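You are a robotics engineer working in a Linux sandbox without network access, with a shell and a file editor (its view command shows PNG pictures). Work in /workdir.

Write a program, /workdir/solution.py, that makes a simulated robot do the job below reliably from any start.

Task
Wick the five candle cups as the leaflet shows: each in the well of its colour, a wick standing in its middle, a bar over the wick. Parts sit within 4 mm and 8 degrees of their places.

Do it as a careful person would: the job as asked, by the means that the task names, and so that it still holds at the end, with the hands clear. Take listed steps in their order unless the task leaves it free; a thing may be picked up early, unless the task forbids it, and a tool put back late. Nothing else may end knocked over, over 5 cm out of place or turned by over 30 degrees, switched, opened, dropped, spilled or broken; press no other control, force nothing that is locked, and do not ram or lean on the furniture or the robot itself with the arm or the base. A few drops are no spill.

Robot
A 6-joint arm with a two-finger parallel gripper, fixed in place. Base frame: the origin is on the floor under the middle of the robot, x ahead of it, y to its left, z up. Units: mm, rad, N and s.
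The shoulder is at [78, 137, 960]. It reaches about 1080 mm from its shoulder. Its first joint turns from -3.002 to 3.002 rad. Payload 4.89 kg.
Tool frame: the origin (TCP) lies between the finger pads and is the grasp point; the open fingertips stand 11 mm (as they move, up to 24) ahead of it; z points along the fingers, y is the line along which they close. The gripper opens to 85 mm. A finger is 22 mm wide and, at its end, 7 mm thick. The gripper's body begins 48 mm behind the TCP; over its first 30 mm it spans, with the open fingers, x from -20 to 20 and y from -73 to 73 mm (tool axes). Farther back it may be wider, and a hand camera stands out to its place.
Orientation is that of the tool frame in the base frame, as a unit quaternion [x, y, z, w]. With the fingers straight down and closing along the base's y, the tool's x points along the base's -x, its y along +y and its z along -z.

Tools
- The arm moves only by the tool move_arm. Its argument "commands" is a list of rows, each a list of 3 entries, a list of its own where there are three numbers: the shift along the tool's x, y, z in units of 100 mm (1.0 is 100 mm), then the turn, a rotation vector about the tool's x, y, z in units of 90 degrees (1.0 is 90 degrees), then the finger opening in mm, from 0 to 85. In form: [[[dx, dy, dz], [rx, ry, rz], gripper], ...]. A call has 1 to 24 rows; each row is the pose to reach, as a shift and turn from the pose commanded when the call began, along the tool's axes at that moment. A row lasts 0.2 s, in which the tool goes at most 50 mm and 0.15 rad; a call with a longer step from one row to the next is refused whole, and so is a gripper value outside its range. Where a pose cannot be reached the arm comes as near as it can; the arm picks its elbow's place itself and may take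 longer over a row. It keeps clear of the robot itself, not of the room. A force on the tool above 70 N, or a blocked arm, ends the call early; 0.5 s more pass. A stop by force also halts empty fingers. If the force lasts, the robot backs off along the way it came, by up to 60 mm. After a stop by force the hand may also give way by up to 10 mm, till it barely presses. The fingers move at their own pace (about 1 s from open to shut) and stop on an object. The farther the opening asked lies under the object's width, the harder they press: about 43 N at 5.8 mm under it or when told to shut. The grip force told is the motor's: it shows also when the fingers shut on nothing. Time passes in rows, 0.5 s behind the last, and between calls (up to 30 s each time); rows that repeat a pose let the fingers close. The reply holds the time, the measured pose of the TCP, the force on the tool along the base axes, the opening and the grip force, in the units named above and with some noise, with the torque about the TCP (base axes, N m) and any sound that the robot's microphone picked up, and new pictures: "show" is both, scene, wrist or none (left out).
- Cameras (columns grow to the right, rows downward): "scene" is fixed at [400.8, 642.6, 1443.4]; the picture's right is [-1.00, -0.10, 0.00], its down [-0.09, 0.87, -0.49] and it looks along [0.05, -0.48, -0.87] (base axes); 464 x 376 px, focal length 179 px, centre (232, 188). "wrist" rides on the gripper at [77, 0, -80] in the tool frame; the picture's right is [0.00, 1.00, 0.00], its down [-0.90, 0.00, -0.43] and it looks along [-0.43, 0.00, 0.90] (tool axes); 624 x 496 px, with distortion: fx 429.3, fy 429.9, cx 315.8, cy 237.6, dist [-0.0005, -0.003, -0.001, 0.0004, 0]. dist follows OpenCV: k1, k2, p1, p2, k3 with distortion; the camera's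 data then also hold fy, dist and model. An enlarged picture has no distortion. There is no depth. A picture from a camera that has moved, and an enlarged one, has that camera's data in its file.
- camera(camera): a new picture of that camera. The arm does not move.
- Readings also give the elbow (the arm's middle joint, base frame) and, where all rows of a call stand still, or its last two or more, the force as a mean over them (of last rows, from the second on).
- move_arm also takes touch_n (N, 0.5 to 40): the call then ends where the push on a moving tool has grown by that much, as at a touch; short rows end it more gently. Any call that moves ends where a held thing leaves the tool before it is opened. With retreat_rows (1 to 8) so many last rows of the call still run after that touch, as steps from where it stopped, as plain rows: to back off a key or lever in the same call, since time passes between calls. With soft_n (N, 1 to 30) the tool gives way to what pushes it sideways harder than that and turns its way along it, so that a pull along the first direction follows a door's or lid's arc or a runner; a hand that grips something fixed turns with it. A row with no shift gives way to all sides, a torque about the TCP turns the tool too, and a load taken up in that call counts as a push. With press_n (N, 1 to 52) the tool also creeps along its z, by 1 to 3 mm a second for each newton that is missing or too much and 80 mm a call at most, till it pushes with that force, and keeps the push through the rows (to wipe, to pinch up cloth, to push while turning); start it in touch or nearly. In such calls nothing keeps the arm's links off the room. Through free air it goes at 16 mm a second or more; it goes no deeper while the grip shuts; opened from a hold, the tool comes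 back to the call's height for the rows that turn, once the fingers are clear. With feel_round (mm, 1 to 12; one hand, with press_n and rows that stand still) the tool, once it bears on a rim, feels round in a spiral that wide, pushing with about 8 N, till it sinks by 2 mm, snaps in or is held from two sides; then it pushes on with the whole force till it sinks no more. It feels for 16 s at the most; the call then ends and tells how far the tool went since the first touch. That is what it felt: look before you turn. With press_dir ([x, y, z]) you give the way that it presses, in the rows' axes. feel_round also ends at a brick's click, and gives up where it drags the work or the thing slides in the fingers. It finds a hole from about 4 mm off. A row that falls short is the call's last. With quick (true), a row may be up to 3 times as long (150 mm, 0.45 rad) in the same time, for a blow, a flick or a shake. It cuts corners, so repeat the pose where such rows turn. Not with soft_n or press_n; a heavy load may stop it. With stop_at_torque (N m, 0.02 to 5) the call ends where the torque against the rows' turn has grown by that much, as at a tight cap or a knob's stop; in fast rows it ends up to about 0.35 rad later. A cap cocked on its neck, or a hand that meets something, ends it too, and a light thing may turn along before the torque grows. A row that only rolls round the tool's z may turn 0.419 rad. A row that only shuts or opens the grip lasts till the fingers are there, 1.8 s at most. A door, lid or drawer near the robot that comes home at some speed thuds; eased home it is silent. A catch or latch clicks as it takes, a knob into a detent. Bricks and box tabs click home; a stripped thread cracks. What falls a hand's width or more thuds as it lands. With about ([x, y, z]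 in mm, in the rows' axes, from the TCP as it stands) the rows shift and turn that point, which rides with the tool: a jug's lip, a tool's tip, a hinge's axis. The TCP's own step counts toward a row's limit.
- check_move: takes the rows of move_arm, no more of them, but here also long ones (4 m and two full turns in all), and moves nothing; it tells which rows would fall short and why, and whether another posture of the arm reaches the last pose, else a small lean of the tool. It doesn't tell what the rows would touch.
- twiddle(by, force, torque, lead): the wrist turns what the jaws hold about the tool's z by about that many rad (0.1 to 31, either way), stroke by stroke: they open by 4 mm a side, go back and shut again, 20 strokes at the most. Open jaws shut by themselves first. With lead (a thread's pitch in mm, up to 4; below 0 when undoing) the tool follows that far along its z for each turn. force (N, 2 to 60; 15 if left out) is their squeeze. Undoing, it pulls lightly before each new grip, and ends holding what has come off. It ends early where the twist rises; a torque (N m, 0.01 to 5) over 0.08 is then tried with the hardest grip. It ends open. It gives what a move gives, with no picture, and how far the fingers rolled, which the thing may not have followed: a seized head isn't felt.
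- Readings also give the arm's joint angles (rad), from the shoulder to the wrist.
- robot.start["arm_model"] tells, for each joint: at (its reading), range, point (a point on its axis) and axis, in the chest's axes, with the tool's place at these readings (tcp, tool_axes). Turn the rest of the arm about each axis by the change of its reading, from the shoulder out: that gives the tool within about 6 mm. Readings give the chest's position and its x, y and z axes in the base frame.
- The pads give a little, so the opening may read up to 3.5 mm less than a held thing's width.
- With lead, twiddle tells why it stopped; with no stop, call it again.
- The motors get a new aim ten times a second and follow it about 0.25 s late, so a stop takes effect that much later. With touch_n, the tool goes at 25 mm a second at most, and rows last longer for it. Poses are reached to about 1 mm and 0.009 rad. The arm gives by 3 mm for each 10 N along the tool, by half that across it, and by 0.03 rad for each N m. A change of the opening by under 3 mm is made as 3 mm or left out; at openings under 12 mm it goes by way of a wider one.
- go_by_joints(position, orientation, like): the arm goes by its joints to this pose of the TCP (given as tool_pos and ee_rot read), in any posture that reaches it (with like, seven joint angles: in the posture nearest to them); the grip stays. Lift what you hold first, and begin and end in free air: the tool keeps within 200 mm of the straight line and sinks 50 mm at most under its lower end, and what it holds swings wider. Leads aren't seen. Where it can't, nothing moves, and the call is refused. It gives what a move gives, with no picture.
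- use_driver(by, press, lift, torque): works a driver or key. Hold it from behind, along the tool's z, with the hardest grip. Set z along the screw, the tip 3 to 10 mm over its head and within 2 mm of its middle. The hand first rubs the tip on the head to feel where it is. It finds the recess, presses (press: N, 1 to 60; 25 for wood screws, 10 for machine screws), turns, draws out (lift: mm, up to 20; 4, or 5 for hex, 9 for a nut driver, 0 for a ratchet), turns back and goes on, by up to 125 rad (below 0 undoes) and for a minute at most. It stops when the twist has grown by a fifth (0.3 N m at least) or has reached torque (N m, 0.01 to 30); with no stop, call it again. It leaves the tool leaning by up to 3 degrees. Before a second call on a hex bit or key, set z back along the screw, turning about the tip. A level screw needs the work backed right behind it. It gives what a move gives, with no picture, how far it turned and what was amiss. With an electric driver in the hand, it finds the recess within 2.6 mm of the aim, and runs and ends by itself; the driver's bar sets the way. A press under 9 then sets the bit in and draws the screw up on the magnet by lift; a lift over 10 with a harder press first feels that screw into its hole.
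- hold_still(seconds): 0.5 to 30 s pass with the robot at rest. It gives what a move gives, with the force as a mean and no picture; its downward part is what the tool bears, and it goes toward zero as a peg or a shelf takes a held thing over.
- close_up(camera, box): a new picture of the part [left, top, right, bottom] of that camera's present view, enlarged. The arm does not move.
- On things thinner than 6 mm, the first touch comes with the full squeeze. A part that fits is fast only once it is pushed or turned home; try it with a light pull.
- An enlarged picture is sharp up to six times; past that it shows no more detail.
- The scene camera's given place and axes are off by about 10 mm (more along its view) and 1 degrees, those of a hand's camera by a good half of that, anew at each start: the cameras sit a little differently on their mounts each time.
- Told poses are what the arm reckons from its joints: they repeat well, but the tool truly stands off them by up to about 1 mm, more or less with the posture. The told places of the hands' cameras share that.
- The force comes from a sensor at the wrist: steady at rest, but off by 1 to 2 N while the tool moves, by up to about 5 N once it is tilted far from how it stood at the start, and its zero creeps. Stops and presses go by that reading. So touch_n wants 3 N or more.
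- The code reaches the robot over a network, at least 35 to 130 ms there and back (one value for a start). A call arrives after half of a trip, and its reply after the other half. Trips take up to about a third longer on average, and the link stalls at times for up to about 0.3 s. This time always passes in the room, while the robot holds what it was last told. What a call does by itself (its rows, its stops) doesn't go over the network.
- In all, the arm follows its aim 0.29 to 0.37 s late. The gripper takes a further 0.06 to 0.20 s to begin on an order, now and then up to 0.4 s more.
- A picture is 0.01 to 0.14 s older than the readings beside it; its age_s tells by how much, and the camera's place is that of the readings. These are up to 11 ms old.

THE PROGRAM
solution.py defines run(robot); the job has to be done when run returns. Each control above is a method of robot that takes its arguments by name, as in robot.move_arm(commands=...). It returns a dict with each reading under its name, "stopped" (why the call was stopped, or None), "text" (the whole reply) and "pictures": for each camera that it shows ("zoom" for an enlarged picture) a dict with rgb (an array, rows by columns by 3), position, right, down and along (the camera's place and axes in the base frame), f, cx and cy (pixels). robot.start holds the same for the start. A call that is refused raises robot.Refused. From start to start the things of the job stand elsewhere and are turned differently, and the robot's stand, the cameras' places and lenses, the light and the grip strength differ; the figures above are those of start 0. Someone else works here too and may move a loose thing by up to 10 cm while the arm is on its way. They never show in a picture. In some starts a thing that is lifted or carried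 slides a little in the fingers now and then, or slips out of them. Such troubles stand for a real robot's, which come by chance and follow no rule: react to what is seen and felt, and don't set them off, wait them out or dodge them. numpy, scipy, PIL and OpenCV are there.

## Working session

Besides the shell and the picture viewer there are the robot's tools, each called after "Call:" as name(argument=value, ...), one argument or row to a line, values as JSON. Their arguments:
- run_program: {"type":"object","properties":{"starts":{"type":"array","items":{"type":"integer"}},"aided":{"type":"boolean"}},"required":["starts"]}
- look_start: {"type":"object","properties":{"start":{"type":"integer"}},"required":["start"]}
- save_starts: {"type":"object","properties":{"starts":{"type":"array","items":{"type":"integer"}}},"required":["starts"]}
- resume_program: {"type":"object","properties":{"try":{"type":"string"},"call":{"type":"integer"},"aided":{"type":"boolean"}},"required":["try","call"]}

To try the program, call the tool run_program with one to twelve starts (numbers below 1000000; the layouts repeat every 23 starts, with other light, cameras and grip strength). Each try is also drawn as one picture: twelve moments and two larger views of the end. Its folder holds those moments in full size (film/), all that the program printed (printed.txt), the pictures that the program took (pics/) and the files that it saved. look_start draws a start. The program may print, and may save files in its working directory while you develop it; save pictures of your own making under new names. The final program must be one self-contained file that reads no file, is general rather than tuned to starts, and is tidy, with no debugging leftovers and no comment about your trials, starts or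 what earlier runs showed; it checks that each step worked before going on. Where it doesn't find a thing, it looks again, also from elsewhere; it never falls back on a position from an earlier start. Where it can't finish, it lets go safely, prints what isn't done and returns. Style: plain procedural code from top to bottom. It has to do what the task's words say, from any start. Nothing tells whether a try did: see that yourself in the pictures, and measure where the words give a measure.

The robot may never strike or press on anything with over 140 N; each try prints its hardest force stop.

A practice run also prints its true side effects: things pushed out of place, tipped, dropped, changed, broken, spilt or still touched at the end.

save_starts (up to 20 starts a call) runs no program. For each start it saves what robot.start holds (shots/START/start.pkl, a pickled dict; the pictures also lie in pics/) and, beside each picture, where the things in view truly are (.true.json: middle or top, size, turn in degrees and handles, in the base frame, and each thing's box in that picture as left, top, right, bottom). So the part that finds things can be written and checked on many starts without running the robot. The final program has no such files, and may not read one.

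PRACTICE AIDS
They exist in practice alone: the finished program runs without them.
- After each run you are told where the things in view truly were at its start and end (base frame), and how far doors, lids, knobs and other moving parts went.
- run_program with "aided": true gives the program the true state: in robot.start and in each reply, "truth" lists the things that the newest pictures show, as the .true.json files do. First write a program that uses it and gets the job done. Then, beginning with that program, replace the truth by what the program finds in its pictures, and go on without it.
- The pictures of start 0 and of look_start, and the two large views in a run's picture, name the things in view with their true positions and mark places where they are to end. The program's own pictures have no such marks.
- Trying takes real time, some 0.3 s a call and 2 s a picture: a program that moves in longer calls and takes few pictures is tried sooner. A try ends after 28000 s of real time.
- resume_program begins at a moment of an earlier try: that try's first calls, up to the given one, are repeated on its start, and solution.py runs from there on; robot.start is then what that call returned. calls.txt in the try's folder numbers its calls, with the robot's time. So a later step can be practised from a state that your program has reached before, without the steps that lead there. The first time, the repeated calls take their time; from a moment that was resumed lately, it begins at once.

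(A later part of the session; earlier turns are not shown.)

Call:
run_program(
  starts=[1,2,3,4,5,8,11,13,15,17],
  aided=true,
)

```text
start 1: the program crashed; ended at 1501 s after 385 calls; force stops 2, the hardest at 119 N; side effects: none; picture: runs/019_start1/film.png
truly, at the start (base frame, mm): pouring jig middle [301.0, 719.0, 762.0], turned -179.0 degrees; candle cup middle [221.0, 555.0, 776.0], turned 161.0 degrees; tabbed wick middle [439.0, 431.0, 780.0], turned -19.0 degrees; centring bar middle [536.0, 611.0, 763.0], turned 28.0 degrees; candle cup middle [-10.0, 526.0, 776.0], turned 90.0 degrees; tabbed wick middle [545.0, 507.0, 789.0], turned 0.0 degrees; centring bar middle [675.0, 626.0, 763.0], turned 24.0 degrees; candle cup middle [22.0, 636.0, 776.0], turned 47.0 degrees; tabbed wick middle [605.0, 507.0, 789.0], turned 0.0 degrees; centring bar middle [636.0, 753.0, 755.0], turned -7.0 degrees; candle cup middle [-64.0, 644.0, 776.0], turned -156.0 degrees; tabbed wick middle [515.0, 562.0, 789.0], turned 0.0 degrees; centring bar middle [635.0, 686.0, 763.0], turned 176.0 degrees; candle cup middle [331.0, 521.0, 776.0], turned 52.0 degrees; tabbed wick middle [575.0, 562.0, 789.0], turned 0.0 degrees; centring bar middle [563.0, 757.0, 755.0], turned 71.0 degrees
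truly, at the end (base frame, mm): pouring jig middle [301.0, 719.0, 762.0], turned -179.0 degrees; candle cup middle [445.0, 714.0, 790.0], turned 122.0 degrees; centring bar middle [157.0, 708.0, 820.0], turned 91.0 degrees; candle cup middle [373.0, 713.0, 790.0], turned 29.0 degrees; centring bar middle [300.0, 711.0, 820.0], turned -89.0 degrees; candle cup middle [301.0, 711.0, 790.0], turned 1.0 degrees; centring bar middle [373.0, 714.0, 820.0], turned 95.0 degrees; candle cup middle [230.0, 709.0, 790.0], turned -145.0 degrees; tabbed wick middle [157.0, 709.0, 809.0], turned 30.0 degrees; centring bar middle [349.0, 675.0, 781.0], turned -63.0 degrees; candle cup middle [157.0, 708.0, 790.0], turned 73.0 degrees; tabbed wick middle [230.0, 710.0, 809.0], turned 22.0 degrees; centring bar middle [230.0, 710.0, 820.0], turned 91.0 degrees; candle leaflet middle [207.0, 890.0, 877.0], turned -5.0 degrees; candle board middle [305.0, 635.0, 750.0], turned 0.0 degrees
Looking again: staged in row 7: the held thing left the tool
Looking again: staged in row 5: the held thing left the tool
Looking again: staged in row 4: the held thing left the tool
Looking again: staged in row 7: the held thing left the tool
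Looking again: a wick isn't where it was
Looking again: staged in row 19: the held thing left the tool
Looking again: staged in row 3: the held thing left the tool
Looking again: the arm falls short
Looking again: stopped in row 8: the force on the tool passed its limit at 77 N (the readings are from after the stop); the commanded pose is now the measured one
Looking again: stopped in row 14: the force on the tool passed its limit at 119 N (the readings are from after the stop); the commanded pose is now the measured one
Looking again: no way to hold a bar
Looking again: no way to hold a bar
Looking again: no way to hold a bar
Looking again: no way to hold a bar
Looking again: no way to hold a bar
Looking again: no way to hold a bar
Looking again: no way to hold a bar
Traceback (most recent call last):
  File "solution.py", line 1727, in run
    do_job(world)
    ~~~~~~^^^^^^^
  File "solution.py", line 1701, in do_job
    do_step(world, due[0])
    ~~~~~~~^^^^^^^^^^^^^^^
  File "solution.py", line 1686, in do_step
    take_stock(world, look(world, places))
                      ~~~~^^^^^^^^^^^^^^^
  File "solution.py", line 1258, in look
    views.append(travel(world, aloft(world, tool)))
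                 ~~~~~~^^^^^^^^^^^^^^^^^^^^^^^^^^^
  File "solution.py", line 1038, in travel
    return move_freely(world, rise + path + sink, picture=True)
  File "solution.py", line 975, in move_freely
    view = move(world, poses + poses[-1:] * (2 if picture else 0), step, picture)
  File "solution.py", line 967, in move
    view = take_reply(world, world.robot.move_arm(commands=commands, **options, **show))
                             ~~~~~~~~~~~~~~~~~~~~^^^^^^^^^^^^^^^^^^^^^^^^^^^^^^^^^^^^^^
  File "solution.py", line 1773, in g
    if world.reply['t'] > CAP: log('CAP'); raise SystemError('cap')
                                           ^^^^^^^^^^^^^^^^^^^^^^^^
SystemError: cap

start 2: the program ran to its end; ended at 703 s after 257 calls; force stops 0; side effects: none; picture: runs/019_start2/film.png
truly, at the start (base frame, mm): pouring jig middle [208.0, 723.0, 762.0], turned 0.0 degrees; candle cup middle [-128.0, 659.0, 776.0], turned 52.0 degrees; tabbed wick middle [421.0, 442.0, 780.0], turned -171.0 degrees; centring bar middle [458.0, 610.0, 763.0], turned 0.0 degrees; candle cup middle [249.0, 527.0, 776.0], turned 41.0 degrees; tabbed wick middle [438.0, 499.0, 789.0], turned 64.0 degrees; centring bar middle [558.0, 611.0, 763.0], turned 0.0 degrees; candle cup middle [39.0, 614.0, 776.0], turned -146.0 degrees; tabbed wick middle [509.0, 497.0, 789.0], turned 0.0 degrees; centring bar middle [458.0, 660.0, 763.0], turned 0.0 degrees; candle cup middle [18.0, 503.0, 776.0], turned -31.0 degrees; tabbed wick middle [419.0, 552.0, 789.0], turned 0.0 degrees; centring bar middle [540.0, 742.0, 755.0], turned -21.0 degrees; candle cup middle [-164.0, 554.0, 776.0], turned -72.0 degrees; tabbed wick middle [479.0, 552.0, 789.0], turned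 0.0 degrees; centring bar middle [469.0, 761.0, 752.0], turned -112.0 degrees
truly, at the end (base frame, mm): pouring jig middle [208.0, 723.0, 762.0], turned 0.0 degrees; candle cup middle [64.0, 730.0, 790.0], turned -33.0 degrees; centring bar middle [64.0, 729.0, 820.0], turned 91.0 degrees; candle cup middle [136.0, 731.0, 790.0], turned 82.0 degrees; tabbed wick middle [209.0, 732.0, 809.0], turned 93.0 degrees; centring bar middle [136.0, 731.0, 820.0], turned 91.0 degrees; candle cup middle [209.0, 731.0, 790.0], turned -126.0 degrees; tabbed wick middle [279.0, 732.0, 809.0], turned 20.0 degrees; centring bar middle [279.0, 732.0, 820.0], turned 91.0 degrees; candle cup middle [279.0, 731.0, 790.0], turned -11.0 degrees; tabbed wick middle [64.0, 730.0, 809.0], turned 62.0 degrees; centring bar middle [209.0, 732.0, 820.0], turned -90.0 degrees; candle cup middle [352.0, 731.0, 790.0], turned -152.0 degrees; tabbed wick middle [135.0, 731.0, 809.0], turned 30.0 degrees; centring bar middle [352.0, 732.0, 820.0], turned -89.0 degrees; candle leaflet middle [196.0, 902.0, 873.0], turned 0.0 degrees
Looking again: staged in row 5: the held thing left the tool
Looking again: staged in row 6: the held thing left the tool
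Looking again: staged in row 4: the held thing left the tool
Looking again: staged in row 6: the held thing left the tool
Looking again: staged in row 6: the held thing left the tool
Looking again: staged in row 18: the held thing left the tool
Looking again: the fingers met something on their way to a bar
end t=703 undone []

start 3: the program ran to its end; ended at 604 s after 230 calls; force stops 0; side effects: none; picture: runs/019_start3/film.png
truly, at the start (base frame, mm): pouring jig middle [205.0, 684.0, 762.0], turned 0.0 degrees; candle cup middle [-23.0, 447.0, 776.0], turned 81.0 degrees; centring bar middle [428.0, 585.0, 761.0], turned 48.0 degrees; candle cup middle [-61.0, 572.0, 776.0], turned -63.0 degrees; tabbed wick middle [445.0, 457.0, 789.0], turned 0.0 degrees; centring bar middle [555.0, 570.0, 763.0], turned 0.0 degrees; candle cup middle [-169.0, 564.0, 776.0], turned 39.0 degrees; tabbed wick middle [533.0, 456.0, 789.0], turned 147.0 degrees; centring bar middle [490.0, 735.0, 752.0], turned -145.0 degrees; candle cup middle [-137.0, 476.0, 776.0], turned -119.0 degrees; tabbed wick middle [415.0, 512.0, 789.0], turned 0.0 degrees; centring bar middle [555.0, 608.0, 763.0], turned -165.0 degrees; candle cup middle [173.0, 475.0, 776.0], turned 165.0 degrees; tabbed wick middle [475.0, 512.0, 789.0], turned 0.0 degrees; centring bar middle [455.0, 670.0, 763.0], turned 0.0 degrees
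truly, at the end (base frame, mm): pouring jig middle [205.0, 684.0, 762.0], turned 0.0 degrees; candle cup middle [62.0, 690.0, 790.0], turned 44.0 degrees; centring bar middle [133.0, 693.0, 820.0], turned 90.0 degrees; candle cup middle [133.0, 692.0, 790.0], turned -133.0 degrees; tabbed wick middle [206.0, 693.0, 809.0], turned 30.0 degrees; centring bar middle [277.0, 691.0, 820.0], turned 90.0 degrees; candle cup middle [206.0, 693.0, 790.0], turned 39.0 degrees; tabbed wick middle [276.0, 692.0, 809.0], turned 176.0 degrees; centring bar middle [349.0, 693.0, 820.0], turned 90.0 degrees; candle cup middle [277.0, 692.0, 790.0], turned -120.0 degrees; tabbed wick middle [61.0, 691.0, 809.0], turned 39.0 degrees; centring bar middle [207.0, 692.0, 820.0], turned -90.0 degrees; candle cup middle [349.0, 692.0, 790.0], turned 126.0 degrees; tabbed wick middle [132.0, 693.0, 809.0], turned 29.0 degrees; centring bar middle [61.0, 691.0, 820.0], turned 90.0 degrees; candle leaflet middle [205.0, 845.0, 873.0], turned 0.0 degrees
Looking again: staged in row 9: the held thing left the tool
Looking again: staged in row 3: the held thing left the tool
Looking again: no way to hold a cup
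Looking again: staged in row 5: the held thing left the tool
Looking again: staged in row 3: the held thing left the tool
end t=604 undone []

start 4: the program crashed; ended at 1510 s after 384 calls; force stops 0; side effects: none; picture: runs/019_start4/film.png
truly, at the start (base frame, mm): pouring jig middle [186.0, 674.0, 762.0], turned 0.0 degrees; candle cup middle [-80.0, 467.0, 776.0], turned 3.0 degrees; tabbed wick middle [345.0, 433.0, 789.0], turned -43.0 degrees; centring bar middle [436.0, 560.0, 763.0], turned 0.0 degrees; candle cup middle [-192.0, 429.0, 776.0], turned 125.0 degrees; tabbed wick middle [426.0, 447.0, 789.0], turned 0.0 degrees; centring bar middle [536.0, 560.0, 763.0], turned 0.0 degrees; candle cup middle [218.0, 445.0, 776.0], turned 172.0 degrees; tabbed wick middle [486.0, 447.0, 789.0], turned 0.0 degrees; centring bar middle [436.0, 610.0, 763.0], turned 0.0 degrees; candle cup middle [-180.0, 606.0, 776.0], turned -104.0 degrees; tabbed wick middle [396.0, 502.0, 789.0], turned 0.0 degrees; centring bar middle [573.0, 673.0, 755.0], turned 100.0 degrees; candle cup middle [-9.0, 563.0, 776.0], turned 129.0 degrees; tabbed wick middle [456.0, 502.0, 789.0], turned 0.0 degrees; centring bar middle [498.0, 713.0, 755.0], turned -147.0 degrees
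truly, at the end (base frame, mm): pouring jig middle [186.0, 674.0, 762.0], turned 0.0 degrees; candle cup middle [43.0, 683.0, 790.0], turned -6.0 degrees; tabbed wick middle [43.0, 683.0, 809.0], turned -1.0 degrees; centring bar middle [113.0, 682.0, 820.0], turned 87.0 degrees; candle cup middle [114.0, 682.0, 790.0], turned 126.0 degrees; tabbed wick middle [185.0, 683.0, 809.0], turned 30.0 degrees; candle cup middle [186.0, 683.0, 790.0], turned -138.0 degrees; centring bar middle [43.0, 683.0, 820.0], turned 90.0 degrees; candle cup middle [258.0, 682.0, 790.0], turned -104.0 degrees; centring bar middle [186.0, 683.0, 820.0], turned -90.0 degrees; candle cup middle [330.0, 682.0, 790.0], turned 68.0 degrees; tabbed wick middle [114.0, 682.0, 809.0], turned 29.0 degrees; candle leaflet middle [205.0, 845.0, 873.0], turned 0.0 degrees; candle board middle [186.0, 575.0, 750.0], turned 0.0 degrees
truly, parts that move: small shipping carton left bottom flap turns from 90 (shut) to 0 (open) degrees: 0 at the start, 0 to 0 on the way, 0 at the end
Looking again: staged in row 5: the held thing left the tool
Looking again: staged in row 5: the held thing left the tool
Looking again: staged in row 6: the held thing left the tool
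Looking again: staged in row 4: the held thing left the tool
Looking again: staged in row 18: the held thing left the tool
Looking again: no way to hold a bar
Looking again: staged in row 6: the held thing left the tool
Looking again: no way to hold a bar
Looking again: no way to hold a bar
Looking again: no way to hold a bar
Looking again: no way to hold a bar
Looking again: no way to hold a bar
Looking again: no way to hold a bar
Traceback (most recent call last):
  File "solution.py", line 1727, in run
    do_job(world)
    ~~~~~~^^^^^^^
  File "solution.py", line 1701, in do_job
    do_step(world, due[0])
    ~~~~~~~^^^^^^^^^^^^^^^
  File "solution.py", line 1689, in do_step
    inspect(world, well)
    ~~~~~~~^^^^^^^^^^^^^
  File "solution.py", line 1356, in inspect
    take_stock(world, close_views(world, well), well)
                      ~~~~~~~~~~~^^^^^^^^^^^^^
  File "solution.py", line 1351, in close_views
    return look(world, places, away=230, height=55)
  File "solution.py", line 1258, in look
    views.append(travel(world, aloft(world, tool)))
                 ~~~~~~^^^^^^^^^^^^^^^^^^^^^^^^^^^
  File "solution.py", line 1038, in travel
    return move_freely(world, rise + path + sink, picture=True)
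  File "solution.py", line 975, in move_freely
    view = move(world, poses + poses[-1:] * (2 if picture else 0), step, picture)
  File "solution.py", line 967, in move
    view = take_reply(world, world.robot.move_arm(commands=commands, **options, **show))
                             ~~~~~~~~~~~~~~~~~~~~^^^^^^^^^^^^^^^^^^^^^^^^^^^^^^^^^^^^^^
  File "solution.py", line 1773, in g
    if world.reply['t'] > CAP: log('CAP'); raise SystemError('cap')
                                           ^^^^^^^^^^^^^^^^^^^^^^^^
SystemError: cap

start 5: the program crashed; ended at 1511 s after 375 calls; force stops 0; side effects: none; picture: runs/019_start5/film.png
truly, at the start (base frame, mm): pouring jig middle [205.0, 684.0, 762.0], turned 0.0 degrees; candle cup middle [-47.0, 563.0, 776.0], turned -170.0 degrees; centring bar middle [455.0, 570.0, 763.0], turned 0.0 degrees; candle cup middle [-179.0, 518.0, 776.0], turned 143.0 degrees; tabbed wick middle [445.0, 457.0, 789.0], turned 0.0 degrees; centring bar middle [555.0, 570.0, 763.0], turned 0.0 degrees; candle cup middle [8.0, 441.0, 776.0], turned 106.0 degrees; tabbed wick middle [505.0, 457.0, 789.0], turned 0.0 degrees; centring bar middle [455.0, 620.0, 763.0], turned 0.0 degrees; candle cup middle [-160.0, 423.0, 774.0], turned -165.0 degrees; centring bar middle [624.0, 636.0, 752.0], turned -33.0 degrees; candle cup middle [158.0, 490.0, 776.0], turned 77.0 degrees; centring bar middle [487.0, 681.0, 761.0], turned 153.0 degrees
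truly, at the end (base frame, mm): pouring jig middle [205.0, 684.0, 762.0], turned 0.0 degrees; candle cup middle [62.0, 692.0, 790.0], turned -179.0 degrees; centring bar middle [63.0, 692.0, 820.0], turned 90.0 degrees; candle cup middle [133.0, 693.0, 790.0], turned 135.0 degrees; tabbed wick middle [206.0, 692.0, 809.0], turned 29.0 degrees; centring bar middle [206.0, 691.0, 820.0], turned 90.0 degrees; candle cup middle [206.0, 691.0, 790.0], turned 126.0 degrees; tabbed wick middle [276.0, 693.0, 809.0], turned 31.0 degrees; centring bar middle [100.0, 687.0, 783.0], turned 70.0 degrees; candle cup middle [275.0, 692.0, 790.0], turned 164.0 degrees; tabbed wick middle [62.0, 692.0, 809.0], turned 155.0 degrees; centring bar middle [275.0, 692.0, 820.0], turned -90.0 degrees; candle cup middle [349.0, 692.0, 790.0], turned 77.0 degrees; tabbed wick middle [133.0, 693.0, 809.0], turned 30.0 degrees; centring bar middle [134.0, 692.0, 820.0], turned -90.0 degrees; candle board middle [205.0, 585.0, 750.0], turned 0.0 degrees
Looking again: staged in row 14: the held thing left the tool
Looking again: staged in row 4: the held thing left the tool
Looking again: staged in row 14: the held thing left the tool
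Looking again: staged in row 5: the held thing left the tool
Looking again: staged in row 20: the held thing left the tool
Looking again: a bar isn't where it was
Looking again: staged in row 9: the held thing left the tool
Looking again: no way to hold a bar
Looking again: no way to hold a bar
Looking again: no way to hold a bar
Looking again: no way to hold a bar
Looking again: no way to hold a bar
Looking again: no way to hold a bar
Traceback (most recent call last):
  File "solution.py", line 1727, in run
    do_job(world)
    ~~~~~~^^^^^^^
  File "solution.py", line 1701, in do_job
    do_step(world, due[0])
    ~~~~~~~^^^^^^^^^^^^^^^
  File "solution.py", line 1686, in do_step
    take_stock(world, look(world, places))
                      ~~~~^^^^^^^^^^^^^^^
  File "solution.py", line 1258, in look
    views.append(travel(world, aloft(world, tool)))
                 ~~~~~~^^^^^^^^^^^^^^^^^^^^^^^^^^^
  File "solution.py", line 1038, in travel
    return move_freely(world, rise + path + sink, picture=True)
  File "solution.py", line 975, in move_freely
    view = move(world, poses + poses[-1:] * (2 if picture else 0), step, picture)
  File "solution.py", line 967, in move
    view = take_reply(world, world.robot.move_arm(commands=commands, **options, **show))
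                             ~~~~~~~~~~~~~~~~~~~~^^^^^^^^^^^^^^^^^^^^^^^^^^^^^^^^^^^^^^
  File "solution.py", line 1773, in g
    if world.reply['t'] > CAP: log('CAP'); raise SystemError('cap')
                                           ^^^^^^^^^^^^^^^^^^^^^^^^
SystemError: cap

start 8: the program ran to its end; ended at 633 s after 244 calls; force stops 0; side effects: none; picture: runs/019_start8/film.png
truly, at the start (base frame, mm): pouring jig middle [305.0, 684.0, 762.0], turned 0.0 degrees; candle cup middle [-60.0, 554.0, 776.0], turned -97.0 degrees; centring bar middle [555.0, 570.0, 763.0], turned 0.0 degrees; candle cup middle [133.0, 558.0, 776.0], turned -132.0 degrees; tabbed wick middle [532.0, 472.0, 789.0], turned 80.0 degrees; centring bar middle [655.0, 570.0, 763.0], turned 0.0 degrees; candle cup middle [273.0, 521.0, 776.0], turned 146.0 degrees; tabbed wick middle [632.0, 450.0, 789.0], turned 134.0 degrees; centring bar middle [555.0, 620.0, 763.0], turned 0.0 degrees; candle cup middle [15.0, 485.0, 776.0], turned 0.0 degrees; centring bar middle [655.0, 620.0, 763.0], turned 0.0 degrees; candle cup middle [43.0, 566.0, 776.0], turned 126.0 degrees; centring bar middle [644.0, 739.0, 751.0], turned 157.0 degrees
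truly, at the end (base frame, mm): pouring jig middle [305.0, 684.0, 762.0], turned 0.0 degrees; candle cup middle [162.0, 692.0, 790.0], turned -123.0 degrees; tabbed wick middle [377.0, 692.0, 809.0], turned 169.0 degrees; centring bar middle [232.0, 691.0, 820.0], turned 90.0 degrees; candle cup middle [233.0, 691.0, 790.0], turned -102.0 degrees; tabbed wick middle [305.0, 692.0, 809.0], turned 101.0 degrees; centring bar middle [377.0, 691.0, 820.0], turned 91.0 degrees; candle cup middle [305.0, 691.0, 790.0], turned 115.0 degrees; tabbed wick middle [448.0, 692.0, 809.0], turned 164.0 degrees; centring bar middle [162.0, 692.0, 820.0], turned 90.0 degrees; candle cup middle [377.0, 691.0, 790.0], turned -59.0 degrees; tabbed wick middle [163.0, 692.0, 809.0], turned 21.0 degrees; centring bar middle [305.0, 691.0, 820.0], turned 90.0 degrees; candle cup middle [448.0, 692.0, 790.0], turned 66.0 degrees; tabbed wick middle [233.0, 692.0, 809.0], turned 137.0 degrees; centring bar middle [448.0, 691.0, 820.0], turned 90.0 degrees
Looking again: staged in row 5: the held thing left the tool
Looking again: staged in row 5: the held thing left the tool
Looking again: staged in row 3: the held thing left the tool
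Looking again: staged in row 4: the held thing left the tool
Looking again: stopped in row 5: the held thing left the tool; the commanded pose is now the measured one
Looking again: staged in row 6: the held thing left the tool
Looking again: staged in row 6: the held thing left the tool
end t=633 undone []

start 11: the program ran to its end; ended at 823 s after 292 calls; force stops 0; side effects: none; picture: runs/019_start11/film.png
truly, at the start (base frame, mm): pouring jig middle [129.0, 669.0, 762.0], turned 0.0 degrees; candle cup middle [75.0, 516.0, 776.0], turned -134.0 degrees; tabbed wick middle [286.0, 367.0, 780.0], turned 119.0 degrees; centring bar middle [380.0, 556.0, 763.0], turned 0.0 degrees; candle cup middle [32.0, 427.0, 776.0], turned 162.0 degrees; tabbed wick middle [370.0, 443.0, 789.0], turned 0.0 degrees; centring bar middle [480.0, 556.0, 763.0], turned 0.0 degrees; candle cup middle [-130.0, 600.0, 776.0], turned 36.0 degrees; tabbed wick middle [430.0, 443.0, 789.0], turned 0.0 degrees; centring bar middle [379.0, 606.0, 763.0], turned 0.0 degrees; candle cup middle [-28.0, 509.0, 776.0], turned -130.0 degrees; tabbed wick middle [340.0, 498.0, 789.0], turned 0.0 degrees; centring bar middle [529.0, 683.0, 755.0], turned -103.0 degrees; candle cup middle [-247.0, 438.0, 776.0], turned -125.0 degrees; tabbed wick middle [400.0, 498.0, 789.0], turned 0.0 degrees; centring bar middle [446.0, 709.0, 753.0], turned -43.0 degrees
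truly, at the end (base frame, mm): pouring jig middle [129.0, 669.0, 762.0], turned 0.0 degrees; candle cup middle [-15.0, 675.0, 790.0], turned -122.0 degrees; tabbed wick middle [201.0, 677.0, 809.0], turned 149.0 degrees; centring bar middle [203.0, 677.0, 820.0], turned 90.0 degrees; candle cup middle [57.0, 677.0, 790.0], turned -168.0 degrees; tabbed wick middle [57.0, 678.0, 809.0], turned 39.0 degrees; centring bar middle [-14.0, 675.0, 820.0], turned 90.0 degrees; candle cup middle [129.0, 677.0, 790.0], turned 47.0 degrees; tabbed wick middle [129.0, 678.0, 809.0], turned 30.0 degrees; centring bar middle [273.0, 678.0, 820.0], turned -90.0 degrees; candle cup middle [201.0, 677.0, 790.0], turned -105.0 degrees; tabbed wick middle [-15.0, 676.0, 809.0], turned 52.0 degrees; centring bar middle [130.0, 677.0, 820.0], turned -89.0 degrees; candle cup middle [273.0, 677.0, 790.0], turned 145.0 degrees; centring bar middle [57.0, 678.0, 820.0], turned -90.0 degrees; candle leaflet middle [125.0, 841.0, 873.0], turned 2.0 degrees
Looking again: staged in row 3: the held thing left the tool
Looking again: staged in row 6: the held thing left the tool
Looking again: staged in row 6: the held thing left the tool
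Looking again: staged in row 4: the held thing left the tool
Looking again: a wick isn't where it was
Looking again: no way to hold a wick
Looking again: no way to hold a wick
Looking again: staged in row 6: the held thing left the tool
Looking again: a bar isn't where it was
Looking again: staged in row 5: the held thing left the tool
Looking again: the fingers met something on their way to a bar
end t=823 undone []

start 13: the program ran to its end; ended at 697 s after 258 calls; force stops 0; side effects: none; picture: runs/019_start13/film.png
truly, at the start (base frame, mm): pouring jig middle [264.0, 763.0, 762.0], turned 1.0 degrees; candle cup middle [-75.0, 654.0, 776.0], turned -22.0 degrees; tabbed wick middle [464.0, 461.0, 780.0], turned 127.0 degrees; centring bar middle [517.0, 656.0, 763.0], turned 1.0 degrees; candle cup middle [259.0, 580.0, 776.0], turned 52.0 degrees; tabbed wick middle [510.0, 542.0, 789.0], turned 1.0 degrees; centring bar middle [617.0, 658.0, 763.0], turned 1.0 degrees; candle cup middle [7.0, 647.0, 776.0], turned -102.0 degrees; tabbed wick middle [570.0, 544.0, 789.0], turned 1.0 degrees; centring bar middle [516.0, 706.0, 763.0], turned 1.0 degrees; candle cup middle [-72.0, 562.0, 776.0], turned -168.0 degrees; tabbed wick middle [479.0, 597.0, 789.0], turned 1.0 degrees; centring bar middle [661.0, 733.0, 755.0], turned -64.0 degrees; candle cup middle [70.0, 554.0, 776.0], turned 1.0 degrees; centring bar middle [597.0, 812.0, 753.0], turned -47.0 degrees
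truly, at the end (base frame, mm): pouring jig middle [264.0, 763.0, 762.0], turned 1.0 degrees; candle cup middle [120.0, 767.0, 790.0], turned -40.0 degrees; tabbed wick middle [336.0, 774.0, 809.0], turned -149.0 degrees; centring bar middle [192.0, 769.0, 820.0], turned 91.0 degrees; candle cup middle [192.0, 769.0, 790.0], turned 85.0 degrees; tabbed wick middle [192.0, 769.0, 809.0], turned 31.0 degrees; centring bar middle [263.0, 773.0, 820.0], turned 92.0 degrees; candle cup middle [264.0, 772.0, 790.0], turned -17.0 degrees; tabbed wick middle [263.0, 773.0, 809.0], turned 41.0 degrees; centring bar middle [119.0, 767.0, 820.0], turned -89.0 degrees; candle cup middle [336.0, 773.0, 790.0], turned 124.0 degrees; tabbed wick middle [120.0, 768.0, 809.0], turned 23.0 degrees; centring bar middle [407.0, 774.0, 820.0], turned -89.0 degrees; candle cup middle [407.0, 774.0, 790.0], turned -34.0 degrees; tabbed wick middle [407.0, 774.0, 809.0], turned -148.0 degrees; centring bar middle [337.0, 773.0, 820.0], turned -89.0 degrees
Looking again: stopped in row 4: the held thing left the tool; the commanded pose is now the measured one
Looking again: staged in row 9: the held thing left the tool
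Looking again: staged in row 14: the held thing left the tool
Looking again: staged in row 8: the held thing left the tool
Looking again: no way to hold a wick
Looking again: staged in row 3: the held thing left the tool
Looking again: staged in row 5: the held thing left the tool
end t=697 undone []

start 15: the program crashed; ended at 1501 s after 438 calls; force stops 0; side effects: none; picture: runs/019_start15/film.png
truly, at the start (base frame, mm): pouring jig middle [255.0, 684.0, 762.0], turned 0.0 degrees; candle cup middle [-124.0, 571.0, 776.0], turned 68.0 degrees; tabbed wick middle [469.0, 382.0, 780.0], turned -104.0 degrees; centring bar middle [480.0, 561.0, 762.0], turned -148.0 degrees; candle cup middle [139.0, 559.0, 776.0], turned -137.0 degrees; tabbed wick middle [495.0, 457.0, 789.0], turned 0.0 degrees; centring bar middle [605.0, 570.0, 763.0], turned 0.0 degrees; candle cup middle [60.0, 570.0, 776.0], turned 0.0 degrees; tabbed wick middle [555.0, 457.0, 789.0], turned 0.0 degrees; centring bar middle [576.0, 717.0, 755.0], turned 23.0 degrees; candle cup middle [-95.0, 441.0, 776.0], turned -95.0 degrees; tabbed wick middle [465.0, 512.0, 789.0], turned 0.0 degrees; centring bar middle [605.0, 620.0, 763.0], turned 0.0 degrees; candle cup middle [-32.0, 553.0, 776.0], turned -94.0 degrees; tabbed wick middle [525.0, 512.0, 789.0], turned 0.0 degrees; centring bar middle [571.0, 667.0, 761.0], turned 164.0 degrees
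truly, at the end (base frame, mm): pouring jig middle [255.0, 684.0, 762.0], turned 0.0 degrees; candle cup middle [111.0, 692.0, 790.0], turned 38.0 degrees; tabbed wick middle [256.0, 692.0, 809.0], turned -74.0 degrees; centring bar middle [480.0, 561.0, 762.0], turned -148.0 degrees; candle cup middle [184.0, 691.0, 790.0], turned -117.0 degrees; tabbed wick middle [111.0, 693.0, 809.0], turned 50.0 degrees; centring bar middle [605.0, 570.0, 763.0], turned 0.0 degrees; candle cup middle [255.0, 692.0, 790.0], turned 20.0 degrees; tabbed wick middle [184.0, 692.0, 809.0], turned 64.0 degrees; centring bar middle [576.0, 717.0, 755.0], turned 23.0 degrees; candle cup middle [327.0, 692.0, 790.0], turned -173.0 degrees; tabbed wick middle [327.0, 693.0, 809.0], turned 76.0 degrees; candle cup middle [399.0, 691.0, 790.0], turned -154.0 degrees; tabbed wick middle [146.0, 619.0, 767.0], turned -54.0 degrees; centring bar middle [571.0, 667.0, 761.0], turned 164.0 degrees; candle leaflet middle [247.0, 851.0, 873.0], turned 0.0 degrees
Looking again: staged in row 4: the held thing left the tool
Looking again: staged in row 5: the held thing left the tool
Looking again: staged in row 4: the held thing left the tool
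Looking again: staged in row 13: the held thing left the tool
Traceback (most recent call last):
  File "solution.py", line 1727, in run
    do_job(world)
    ~~~~~~^^^^^^^
  File "solution.py", line 1701, in do_job
    do_step(world, due[0])
    ~~~~~~~^^^^^^^^^^^^^^^
  File "solution.py", line 1689, in do_step
    inspect(world, well)
    ~~~~~~~^^^^^^^^^^^^^
  File "solution.py", line 1356, in inspect
    take_stock(world, close_views(world, well), well)
                      ~~~~~~~~~~~^^^^^^^^^^^^^
  File "solution.py", line 1351, in close_views
    return look(world, places, away=230, height=55)
  File "solution.py", line 1258, in look
    views.append(travel(world, aloft(world, tool)))
                 ~~~~~~^^^^^^^^^^^^^^^^^^^^^^^^^^^
  File "solution.py", line 1038, in travel
    return move_freely(world, rise + path + sink, picture=True)
  File "solution.py", line 975, in move_freely
    view = move(world, poses + poses[-1:] * (2 if picture else 0), step, picture)
  File "solution.py", line 967, in move
    view = take_reply(world, world.robot.move_arm(commands=commands, **options, **show))
                             ~~~~~~~~~~~~~~~~~~~~^^^^^^^^^^^^^^^^^^^^^^^^^^^^^^^^^^^^^^
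  File "solution.py", line 1773, in g
    if world.reply['t'] > CAP: log('CAP'); raise SystemError('cap')
                                           ^^^^^^^^^^^^^^^^^^^^^^^^
SystemError: cap

start 17: the program ran to its end; ended at 721 s after 272 calls; force stops 0; side effects: none; picture: runs/019_start17/film.png
truly, at the start (base frame, mm): pouring jig middle [354.0, 675.0, 762.0], turned 0.0 degrees; candle cup middle [165.0, 459.0, 776.0], turned -79.0 degrees; tabbed wick middle [416.0, 429.0, 789.0], turned -94.0 degrees; centring bar middle [534.0, 575.0, 755.0], turned 124.0 degrees; candle cup middle [377.0, 507.0, 776.0], turned 101.0 degrees; tabbed wick middle [593.0, 447.0, 789.0], turned 0.0 degrees; centring bar middle [683.0, 542.0, 762.0], turned -10.0 degrees; candle cup middle [40.0, 524.0, 776.0], turned 82.0 degrees; tabbed wick middle [653.0, 446.0, 789.0], turned 0.0 degrees; centring bar middle [625.0, 606.0, 763.0], turned -4.0 degrees; candle cup middle [24.0, 437.0, 776.0], turned -33.0 degrees; tabbed wick middle [564.0, 502.0, 789.0], turned 0.0 degrees; centring bar middle [704.0, 609.0, 763.0], turned 0.0 degrees; candle cup middle [-3.0, 600.0, 776.0], turned 21.0 degrees; tabbed wick middle [624.0, 502.0, 789.0], turned 0.0 degrees; centring bar middle [652.0, 704.0, 755.0], turned 13.0 degrees
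truly, at the end (base frame, mm): pouring jig middle [354.0, 675.0, 762.0], turned 0.0 degrees; candle cup middle [211.0, 683.0, 790.0], turned -56.0 degrees; tabbed wick middle [211.0, 684.0, 809.0], turned -65.0 degrees; centring bar middle [211.0, 683.0, 820.0], turned 90.0 degrees; candle cup middle [282.0, 685.0, 790.0], turned 165.0 degrees; tabbed wick middle [354.0, 682.0, 809.0], turned 29.0 degrees; centring bar middle [355.0, 682.0, 820.0], turned 90.0 degrees; candle cup middle [354.0, 682.0, 790.0], turned 22.0 degrees; tabbed wick middle [426.0, 683.0, 809.0], turned 21.0 degrees; centring bar middle [282.0, 685.0, 820.0], turned 94.0 degrees; candle cup middle [426.0, 682.0, 790.0], turned -93.0 degrees; tabbed wick middle [498.0, 683.0, 809.0], turned -170.0 degrees; centring bar middle [498.0, 682.0, 820.0], turned 90.0 degrees; candle cup middle [498.0, 682.0, 790.0], turned -39.0 degrees; tabbed wick middle [282.0, 685.0, 809.0], turned 34.0 degrees; centring bar middle [426.0, 682.0, 820.0], turned 90.0 degrees
Looking again: a cup isn't where it was
Looking again: staged in row 5: the held thing left the tool
Looking again: staged in row 6: the held thing left the tool
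Looking again: staged in row 6: the held thing left the tool
Looking again: staged in row 8: the held thing left the tool
Looking again: stopped in row 5: the held thing left the tool; the commanded pose is now the measured one
Looking again: staged in row 5: the held thing left the tool
Looking again: staged in row 5: the held thing left the tool
end t=721 undone []
```

```bash
cd /workdir; L() { grep -v ' stock \|parts:\|in cup\|   well\|mouth vote' runs/$1/log.txt | sed 's/; the commanded pose is now the measured one//' | cut -c1-200; }; L 019_start1 | awk '$1>=180' | head -70
```

```text
 180   465s     pick bar mark 0.78 d [-0.6 -0.6  0.1] rot [-3.4 -0.2 -0.3] vs truth [ 0.7  0.5 -0.1] tilt 14/14
 182   469s   grip missed 0.1 gap 16.0 force 27 None
 183   469s STOP staged in row 19: the held thing left the tool [292.3, 691.4, 894.1] 30.0
 183   474s TROUBLE [292.3 692.1 894.2] staged in row 19: the held thing left the tool
 188   483s INSPECT 2
 191   504s pick bar [564.1 757.3 755.5] tilt 9 -> well 3 3 cost 10 grip 16/34 lean 17
 192   521s     pick bar mark 0.75 d [-0.4 -0.  -0. ] rot [ 6.4  0.5 -0.6] vs truth [0.7 0.3 0.5] tilt 3/0
 192   521s pick bar [563.7 757.3 755.5] tilt 3 -> well 3 3 cost 9 grip 16/34 lean 14
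 193   524s     pick bar mark 0.82 d [-0.1  0.4 -0.1] rot [ 3.2 -0.3  0.7] vs truth [0.6 0.6 0.4] tilt 0/0
 195   528s   grip missed -0.2 gap 16.0 force 27 None
 196   532s     hold bar mark 0.73 d [-0.1  0.5 -2.1] rot [ 0.1 -3.   0. ] vs truth [ 0.5  0.7 -0.2] tilt 3/3
 196   532s     target cup mark 0.66 d [ 0.4 -0.7  0. ] rot [-0.  0. -0.] vs truth [ 0.2  0.6 -0.2] tilt 0/0
 196   532s     target wick mark 0.78 d [ 0.2  0.2 -0. ] rot [ 0.  0. -0.] vs truth [-0.   1.4 -0.2] tilt 0/0
 198   536s   put missed 0.5 off [ 0.  -0.1] force [0.5, 0.3, 1.2] stopped in row 3: the force on the tool 
 201   541s     left bar mark 0.72 d [ 0.4 -0.1  0. ] rot [0.  0.1 0. ] vs truth [ 0.2  1.3 -0.7] tilt 0/0
 201   541s pick bar [675.8 626.2 762.4] tilt 7 -> well 2 2 cost 20 grip 16/25 lean 7
 202   545s     pick bar mark 0.80 d [0.  0.4 0. ] rot [4.5 0.7 0.5] vs truth [ 0.9  0.6 -0.6] tilt 3/0
 204   548s   grip missed 0.1 gap 16.0 force 34 None
 205   548s STOP staged in row 3: the held thing left the tool [619.4, 633.0, 892.1] 30.0
 205   550s TROUBLE [619.5 633.6 892.3] staged in row 3: the held thing left the tool
 210   560s pick bar [683.7 616.2 761.3] tilt 11 -> well 2 2 cost 8 grip 66/84 lean 11
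 211   572s     pick bar mark 0.89 d [-0.4 -0.3 -0.1] rot [2.2 0.  0.1] vs truth [0.3 0.8 0.2] tilt 13/13
 213   577s   grip missed -0.1 gap 65.9 force 24 None
 214   581s     hold bar mark 0.72 d [ 0.1  0.  -0.2] rot [-1.1 -0.8 -0.3] vs truth [ 0.6  1.1 -0.3] tilt 2/1
 214   581s     target cup mark 0.68 d [-0.6 -0.6  0. ] rot [-0.  0.  0.] vs truth [ 0.2  0.9 -0.2] tilt 0/0
 214   581s     target wick mark 0.86 d [ 0.3 -0.2  0. ] rot [ -0.    0.1 179.1] vs truth [ 0.8  0.8 -0.2] tilt 0/0
 216   586s   put missed 0.6 off [-0.  0.] force [-0.3, -0.2, 1.5] stopped in row 3: the force on the tool 
 219   590s     left bar mark 0.76 d [-0.6 -0.6  0. ] rot [ 0.  -0.   0.1] vs truth [ 1.2  0.9 -0.7] tilt 0/0
 219   590s pick bar [637.4 754.5 754.7] tilt 0 -> well 1 1 cost 22 grip 16/34 lean 24
 220   594s     pick bar mark 0.62 d [-1.  -1.2  0. ] rot [ 5.2 -0.2 -0.2] vs truth [ 0.3  0.3 -0.2] tilt 5/0
 222   598s   grip missed -0.1 gap 16.4 force 28 None
 223   598s SHORT rm can: row 3 (row 3: joint 3 at its end (1 is at the shoulder); short by 10.0 mm and 0.0 rad) [610.8, 765.2, 883.1]
 223   600s   arrival off 280.1 40.4
 223   600s TROUBLE [610.8 765.8 883.1] the arm falls short
 228   619s     hold bar mark 0.58 d [-0.7 -1.1  1. ] rot [3.  0.9 1.5] vs truth [-0.  -0.6  0.9] tilt 3/3
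 228   619s     target cup mark 0.51 d [-0.8 -0.2  0. ] rot [-0.  0. -0.] vs truth [-0.   1.5 -0.2] tilt 0/0
 228   619s     target wick mark 0.75 d [-0.4 -0.4 -0. ] rot [-0. -0.  0.] vs truth [-0.3  0.  -0.2] tilt 0/0
 230   624s   put missed 2.1 off [-0.2 -0.7] force [1.8, -0.5, 1.2] stopped in row 3: the force on the tool 
 233   628s     left bar mark 0.72 d [-0.7  1.1  0. ] rot [-0.   0.1 -0.2] vs truth [ 0.1  1.7 -0.7] tilt 0/0
 250   671s INSPECT 0
 253   698s INSPECT 1
 256   719s INSPECT 2
 259   742s INSPECT 3
 262   765s INSPECT 4
 279   838s pick bar [  9.6 835.8 754.2] tilt 96 -> well 0 None cost 20 grip 66/84 lean 24
 281   866s STOP stopped in row 8: the force on the tool passed its limit at 77 N (the readings are from after the stop) [-7.1, 847.2, 882.2] 85.4
 281   868s TROUBLE [ -6.9 848.  881.7] stopped in row 8: the force on the tool passed its limit at 77 N (the readings are from after the stop)
 285   879s pick bar [ 14.  890.3 747.5] tilt 97 -> well 0 None cost 24 grip 8/26 lean 26
 286   879s STOP stopped in row 14: the force on the tool passed its limit at 119 N (the readings are from after the stop) [-6.5, 876.6, 891.4] 29.6
 286   898s TROUBLE [ -6.5 877.4 891.5] stopped in row 14: the force on the tool passed its limit at 119 N (the readings are from after the stop)
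 307   956s INSPECT 0
 310   988s TROUBLE [444.8 714.9 934.4] no way to hold a bar
 314  1025s TROUBLE [370.4 605.7 994.5] no way to hold a bar
 318  1051s TROUBLE [370.4 606.8 994.9] no way to hold a bar
 322  1078s TROUBLE [370.8 606.  994.7] no way to hold a bar
 326  1118s TROUBLE [370.6 606.6 995.7] no way to hold a bar
 330  1158s TROUBLE [370.9 605.9 995.2] no way to hold a bar
 334  1198s TROUBLE [371.1 606.3 995.7] no way to hold a bar
 359  1326s INSPECT 0
 362  1360s INSPECT 1
 365  1382s INSPECT 2
 368  1406s INSPECT 3
 371  1432s INSPECT 4
 386  1501s CAP
```

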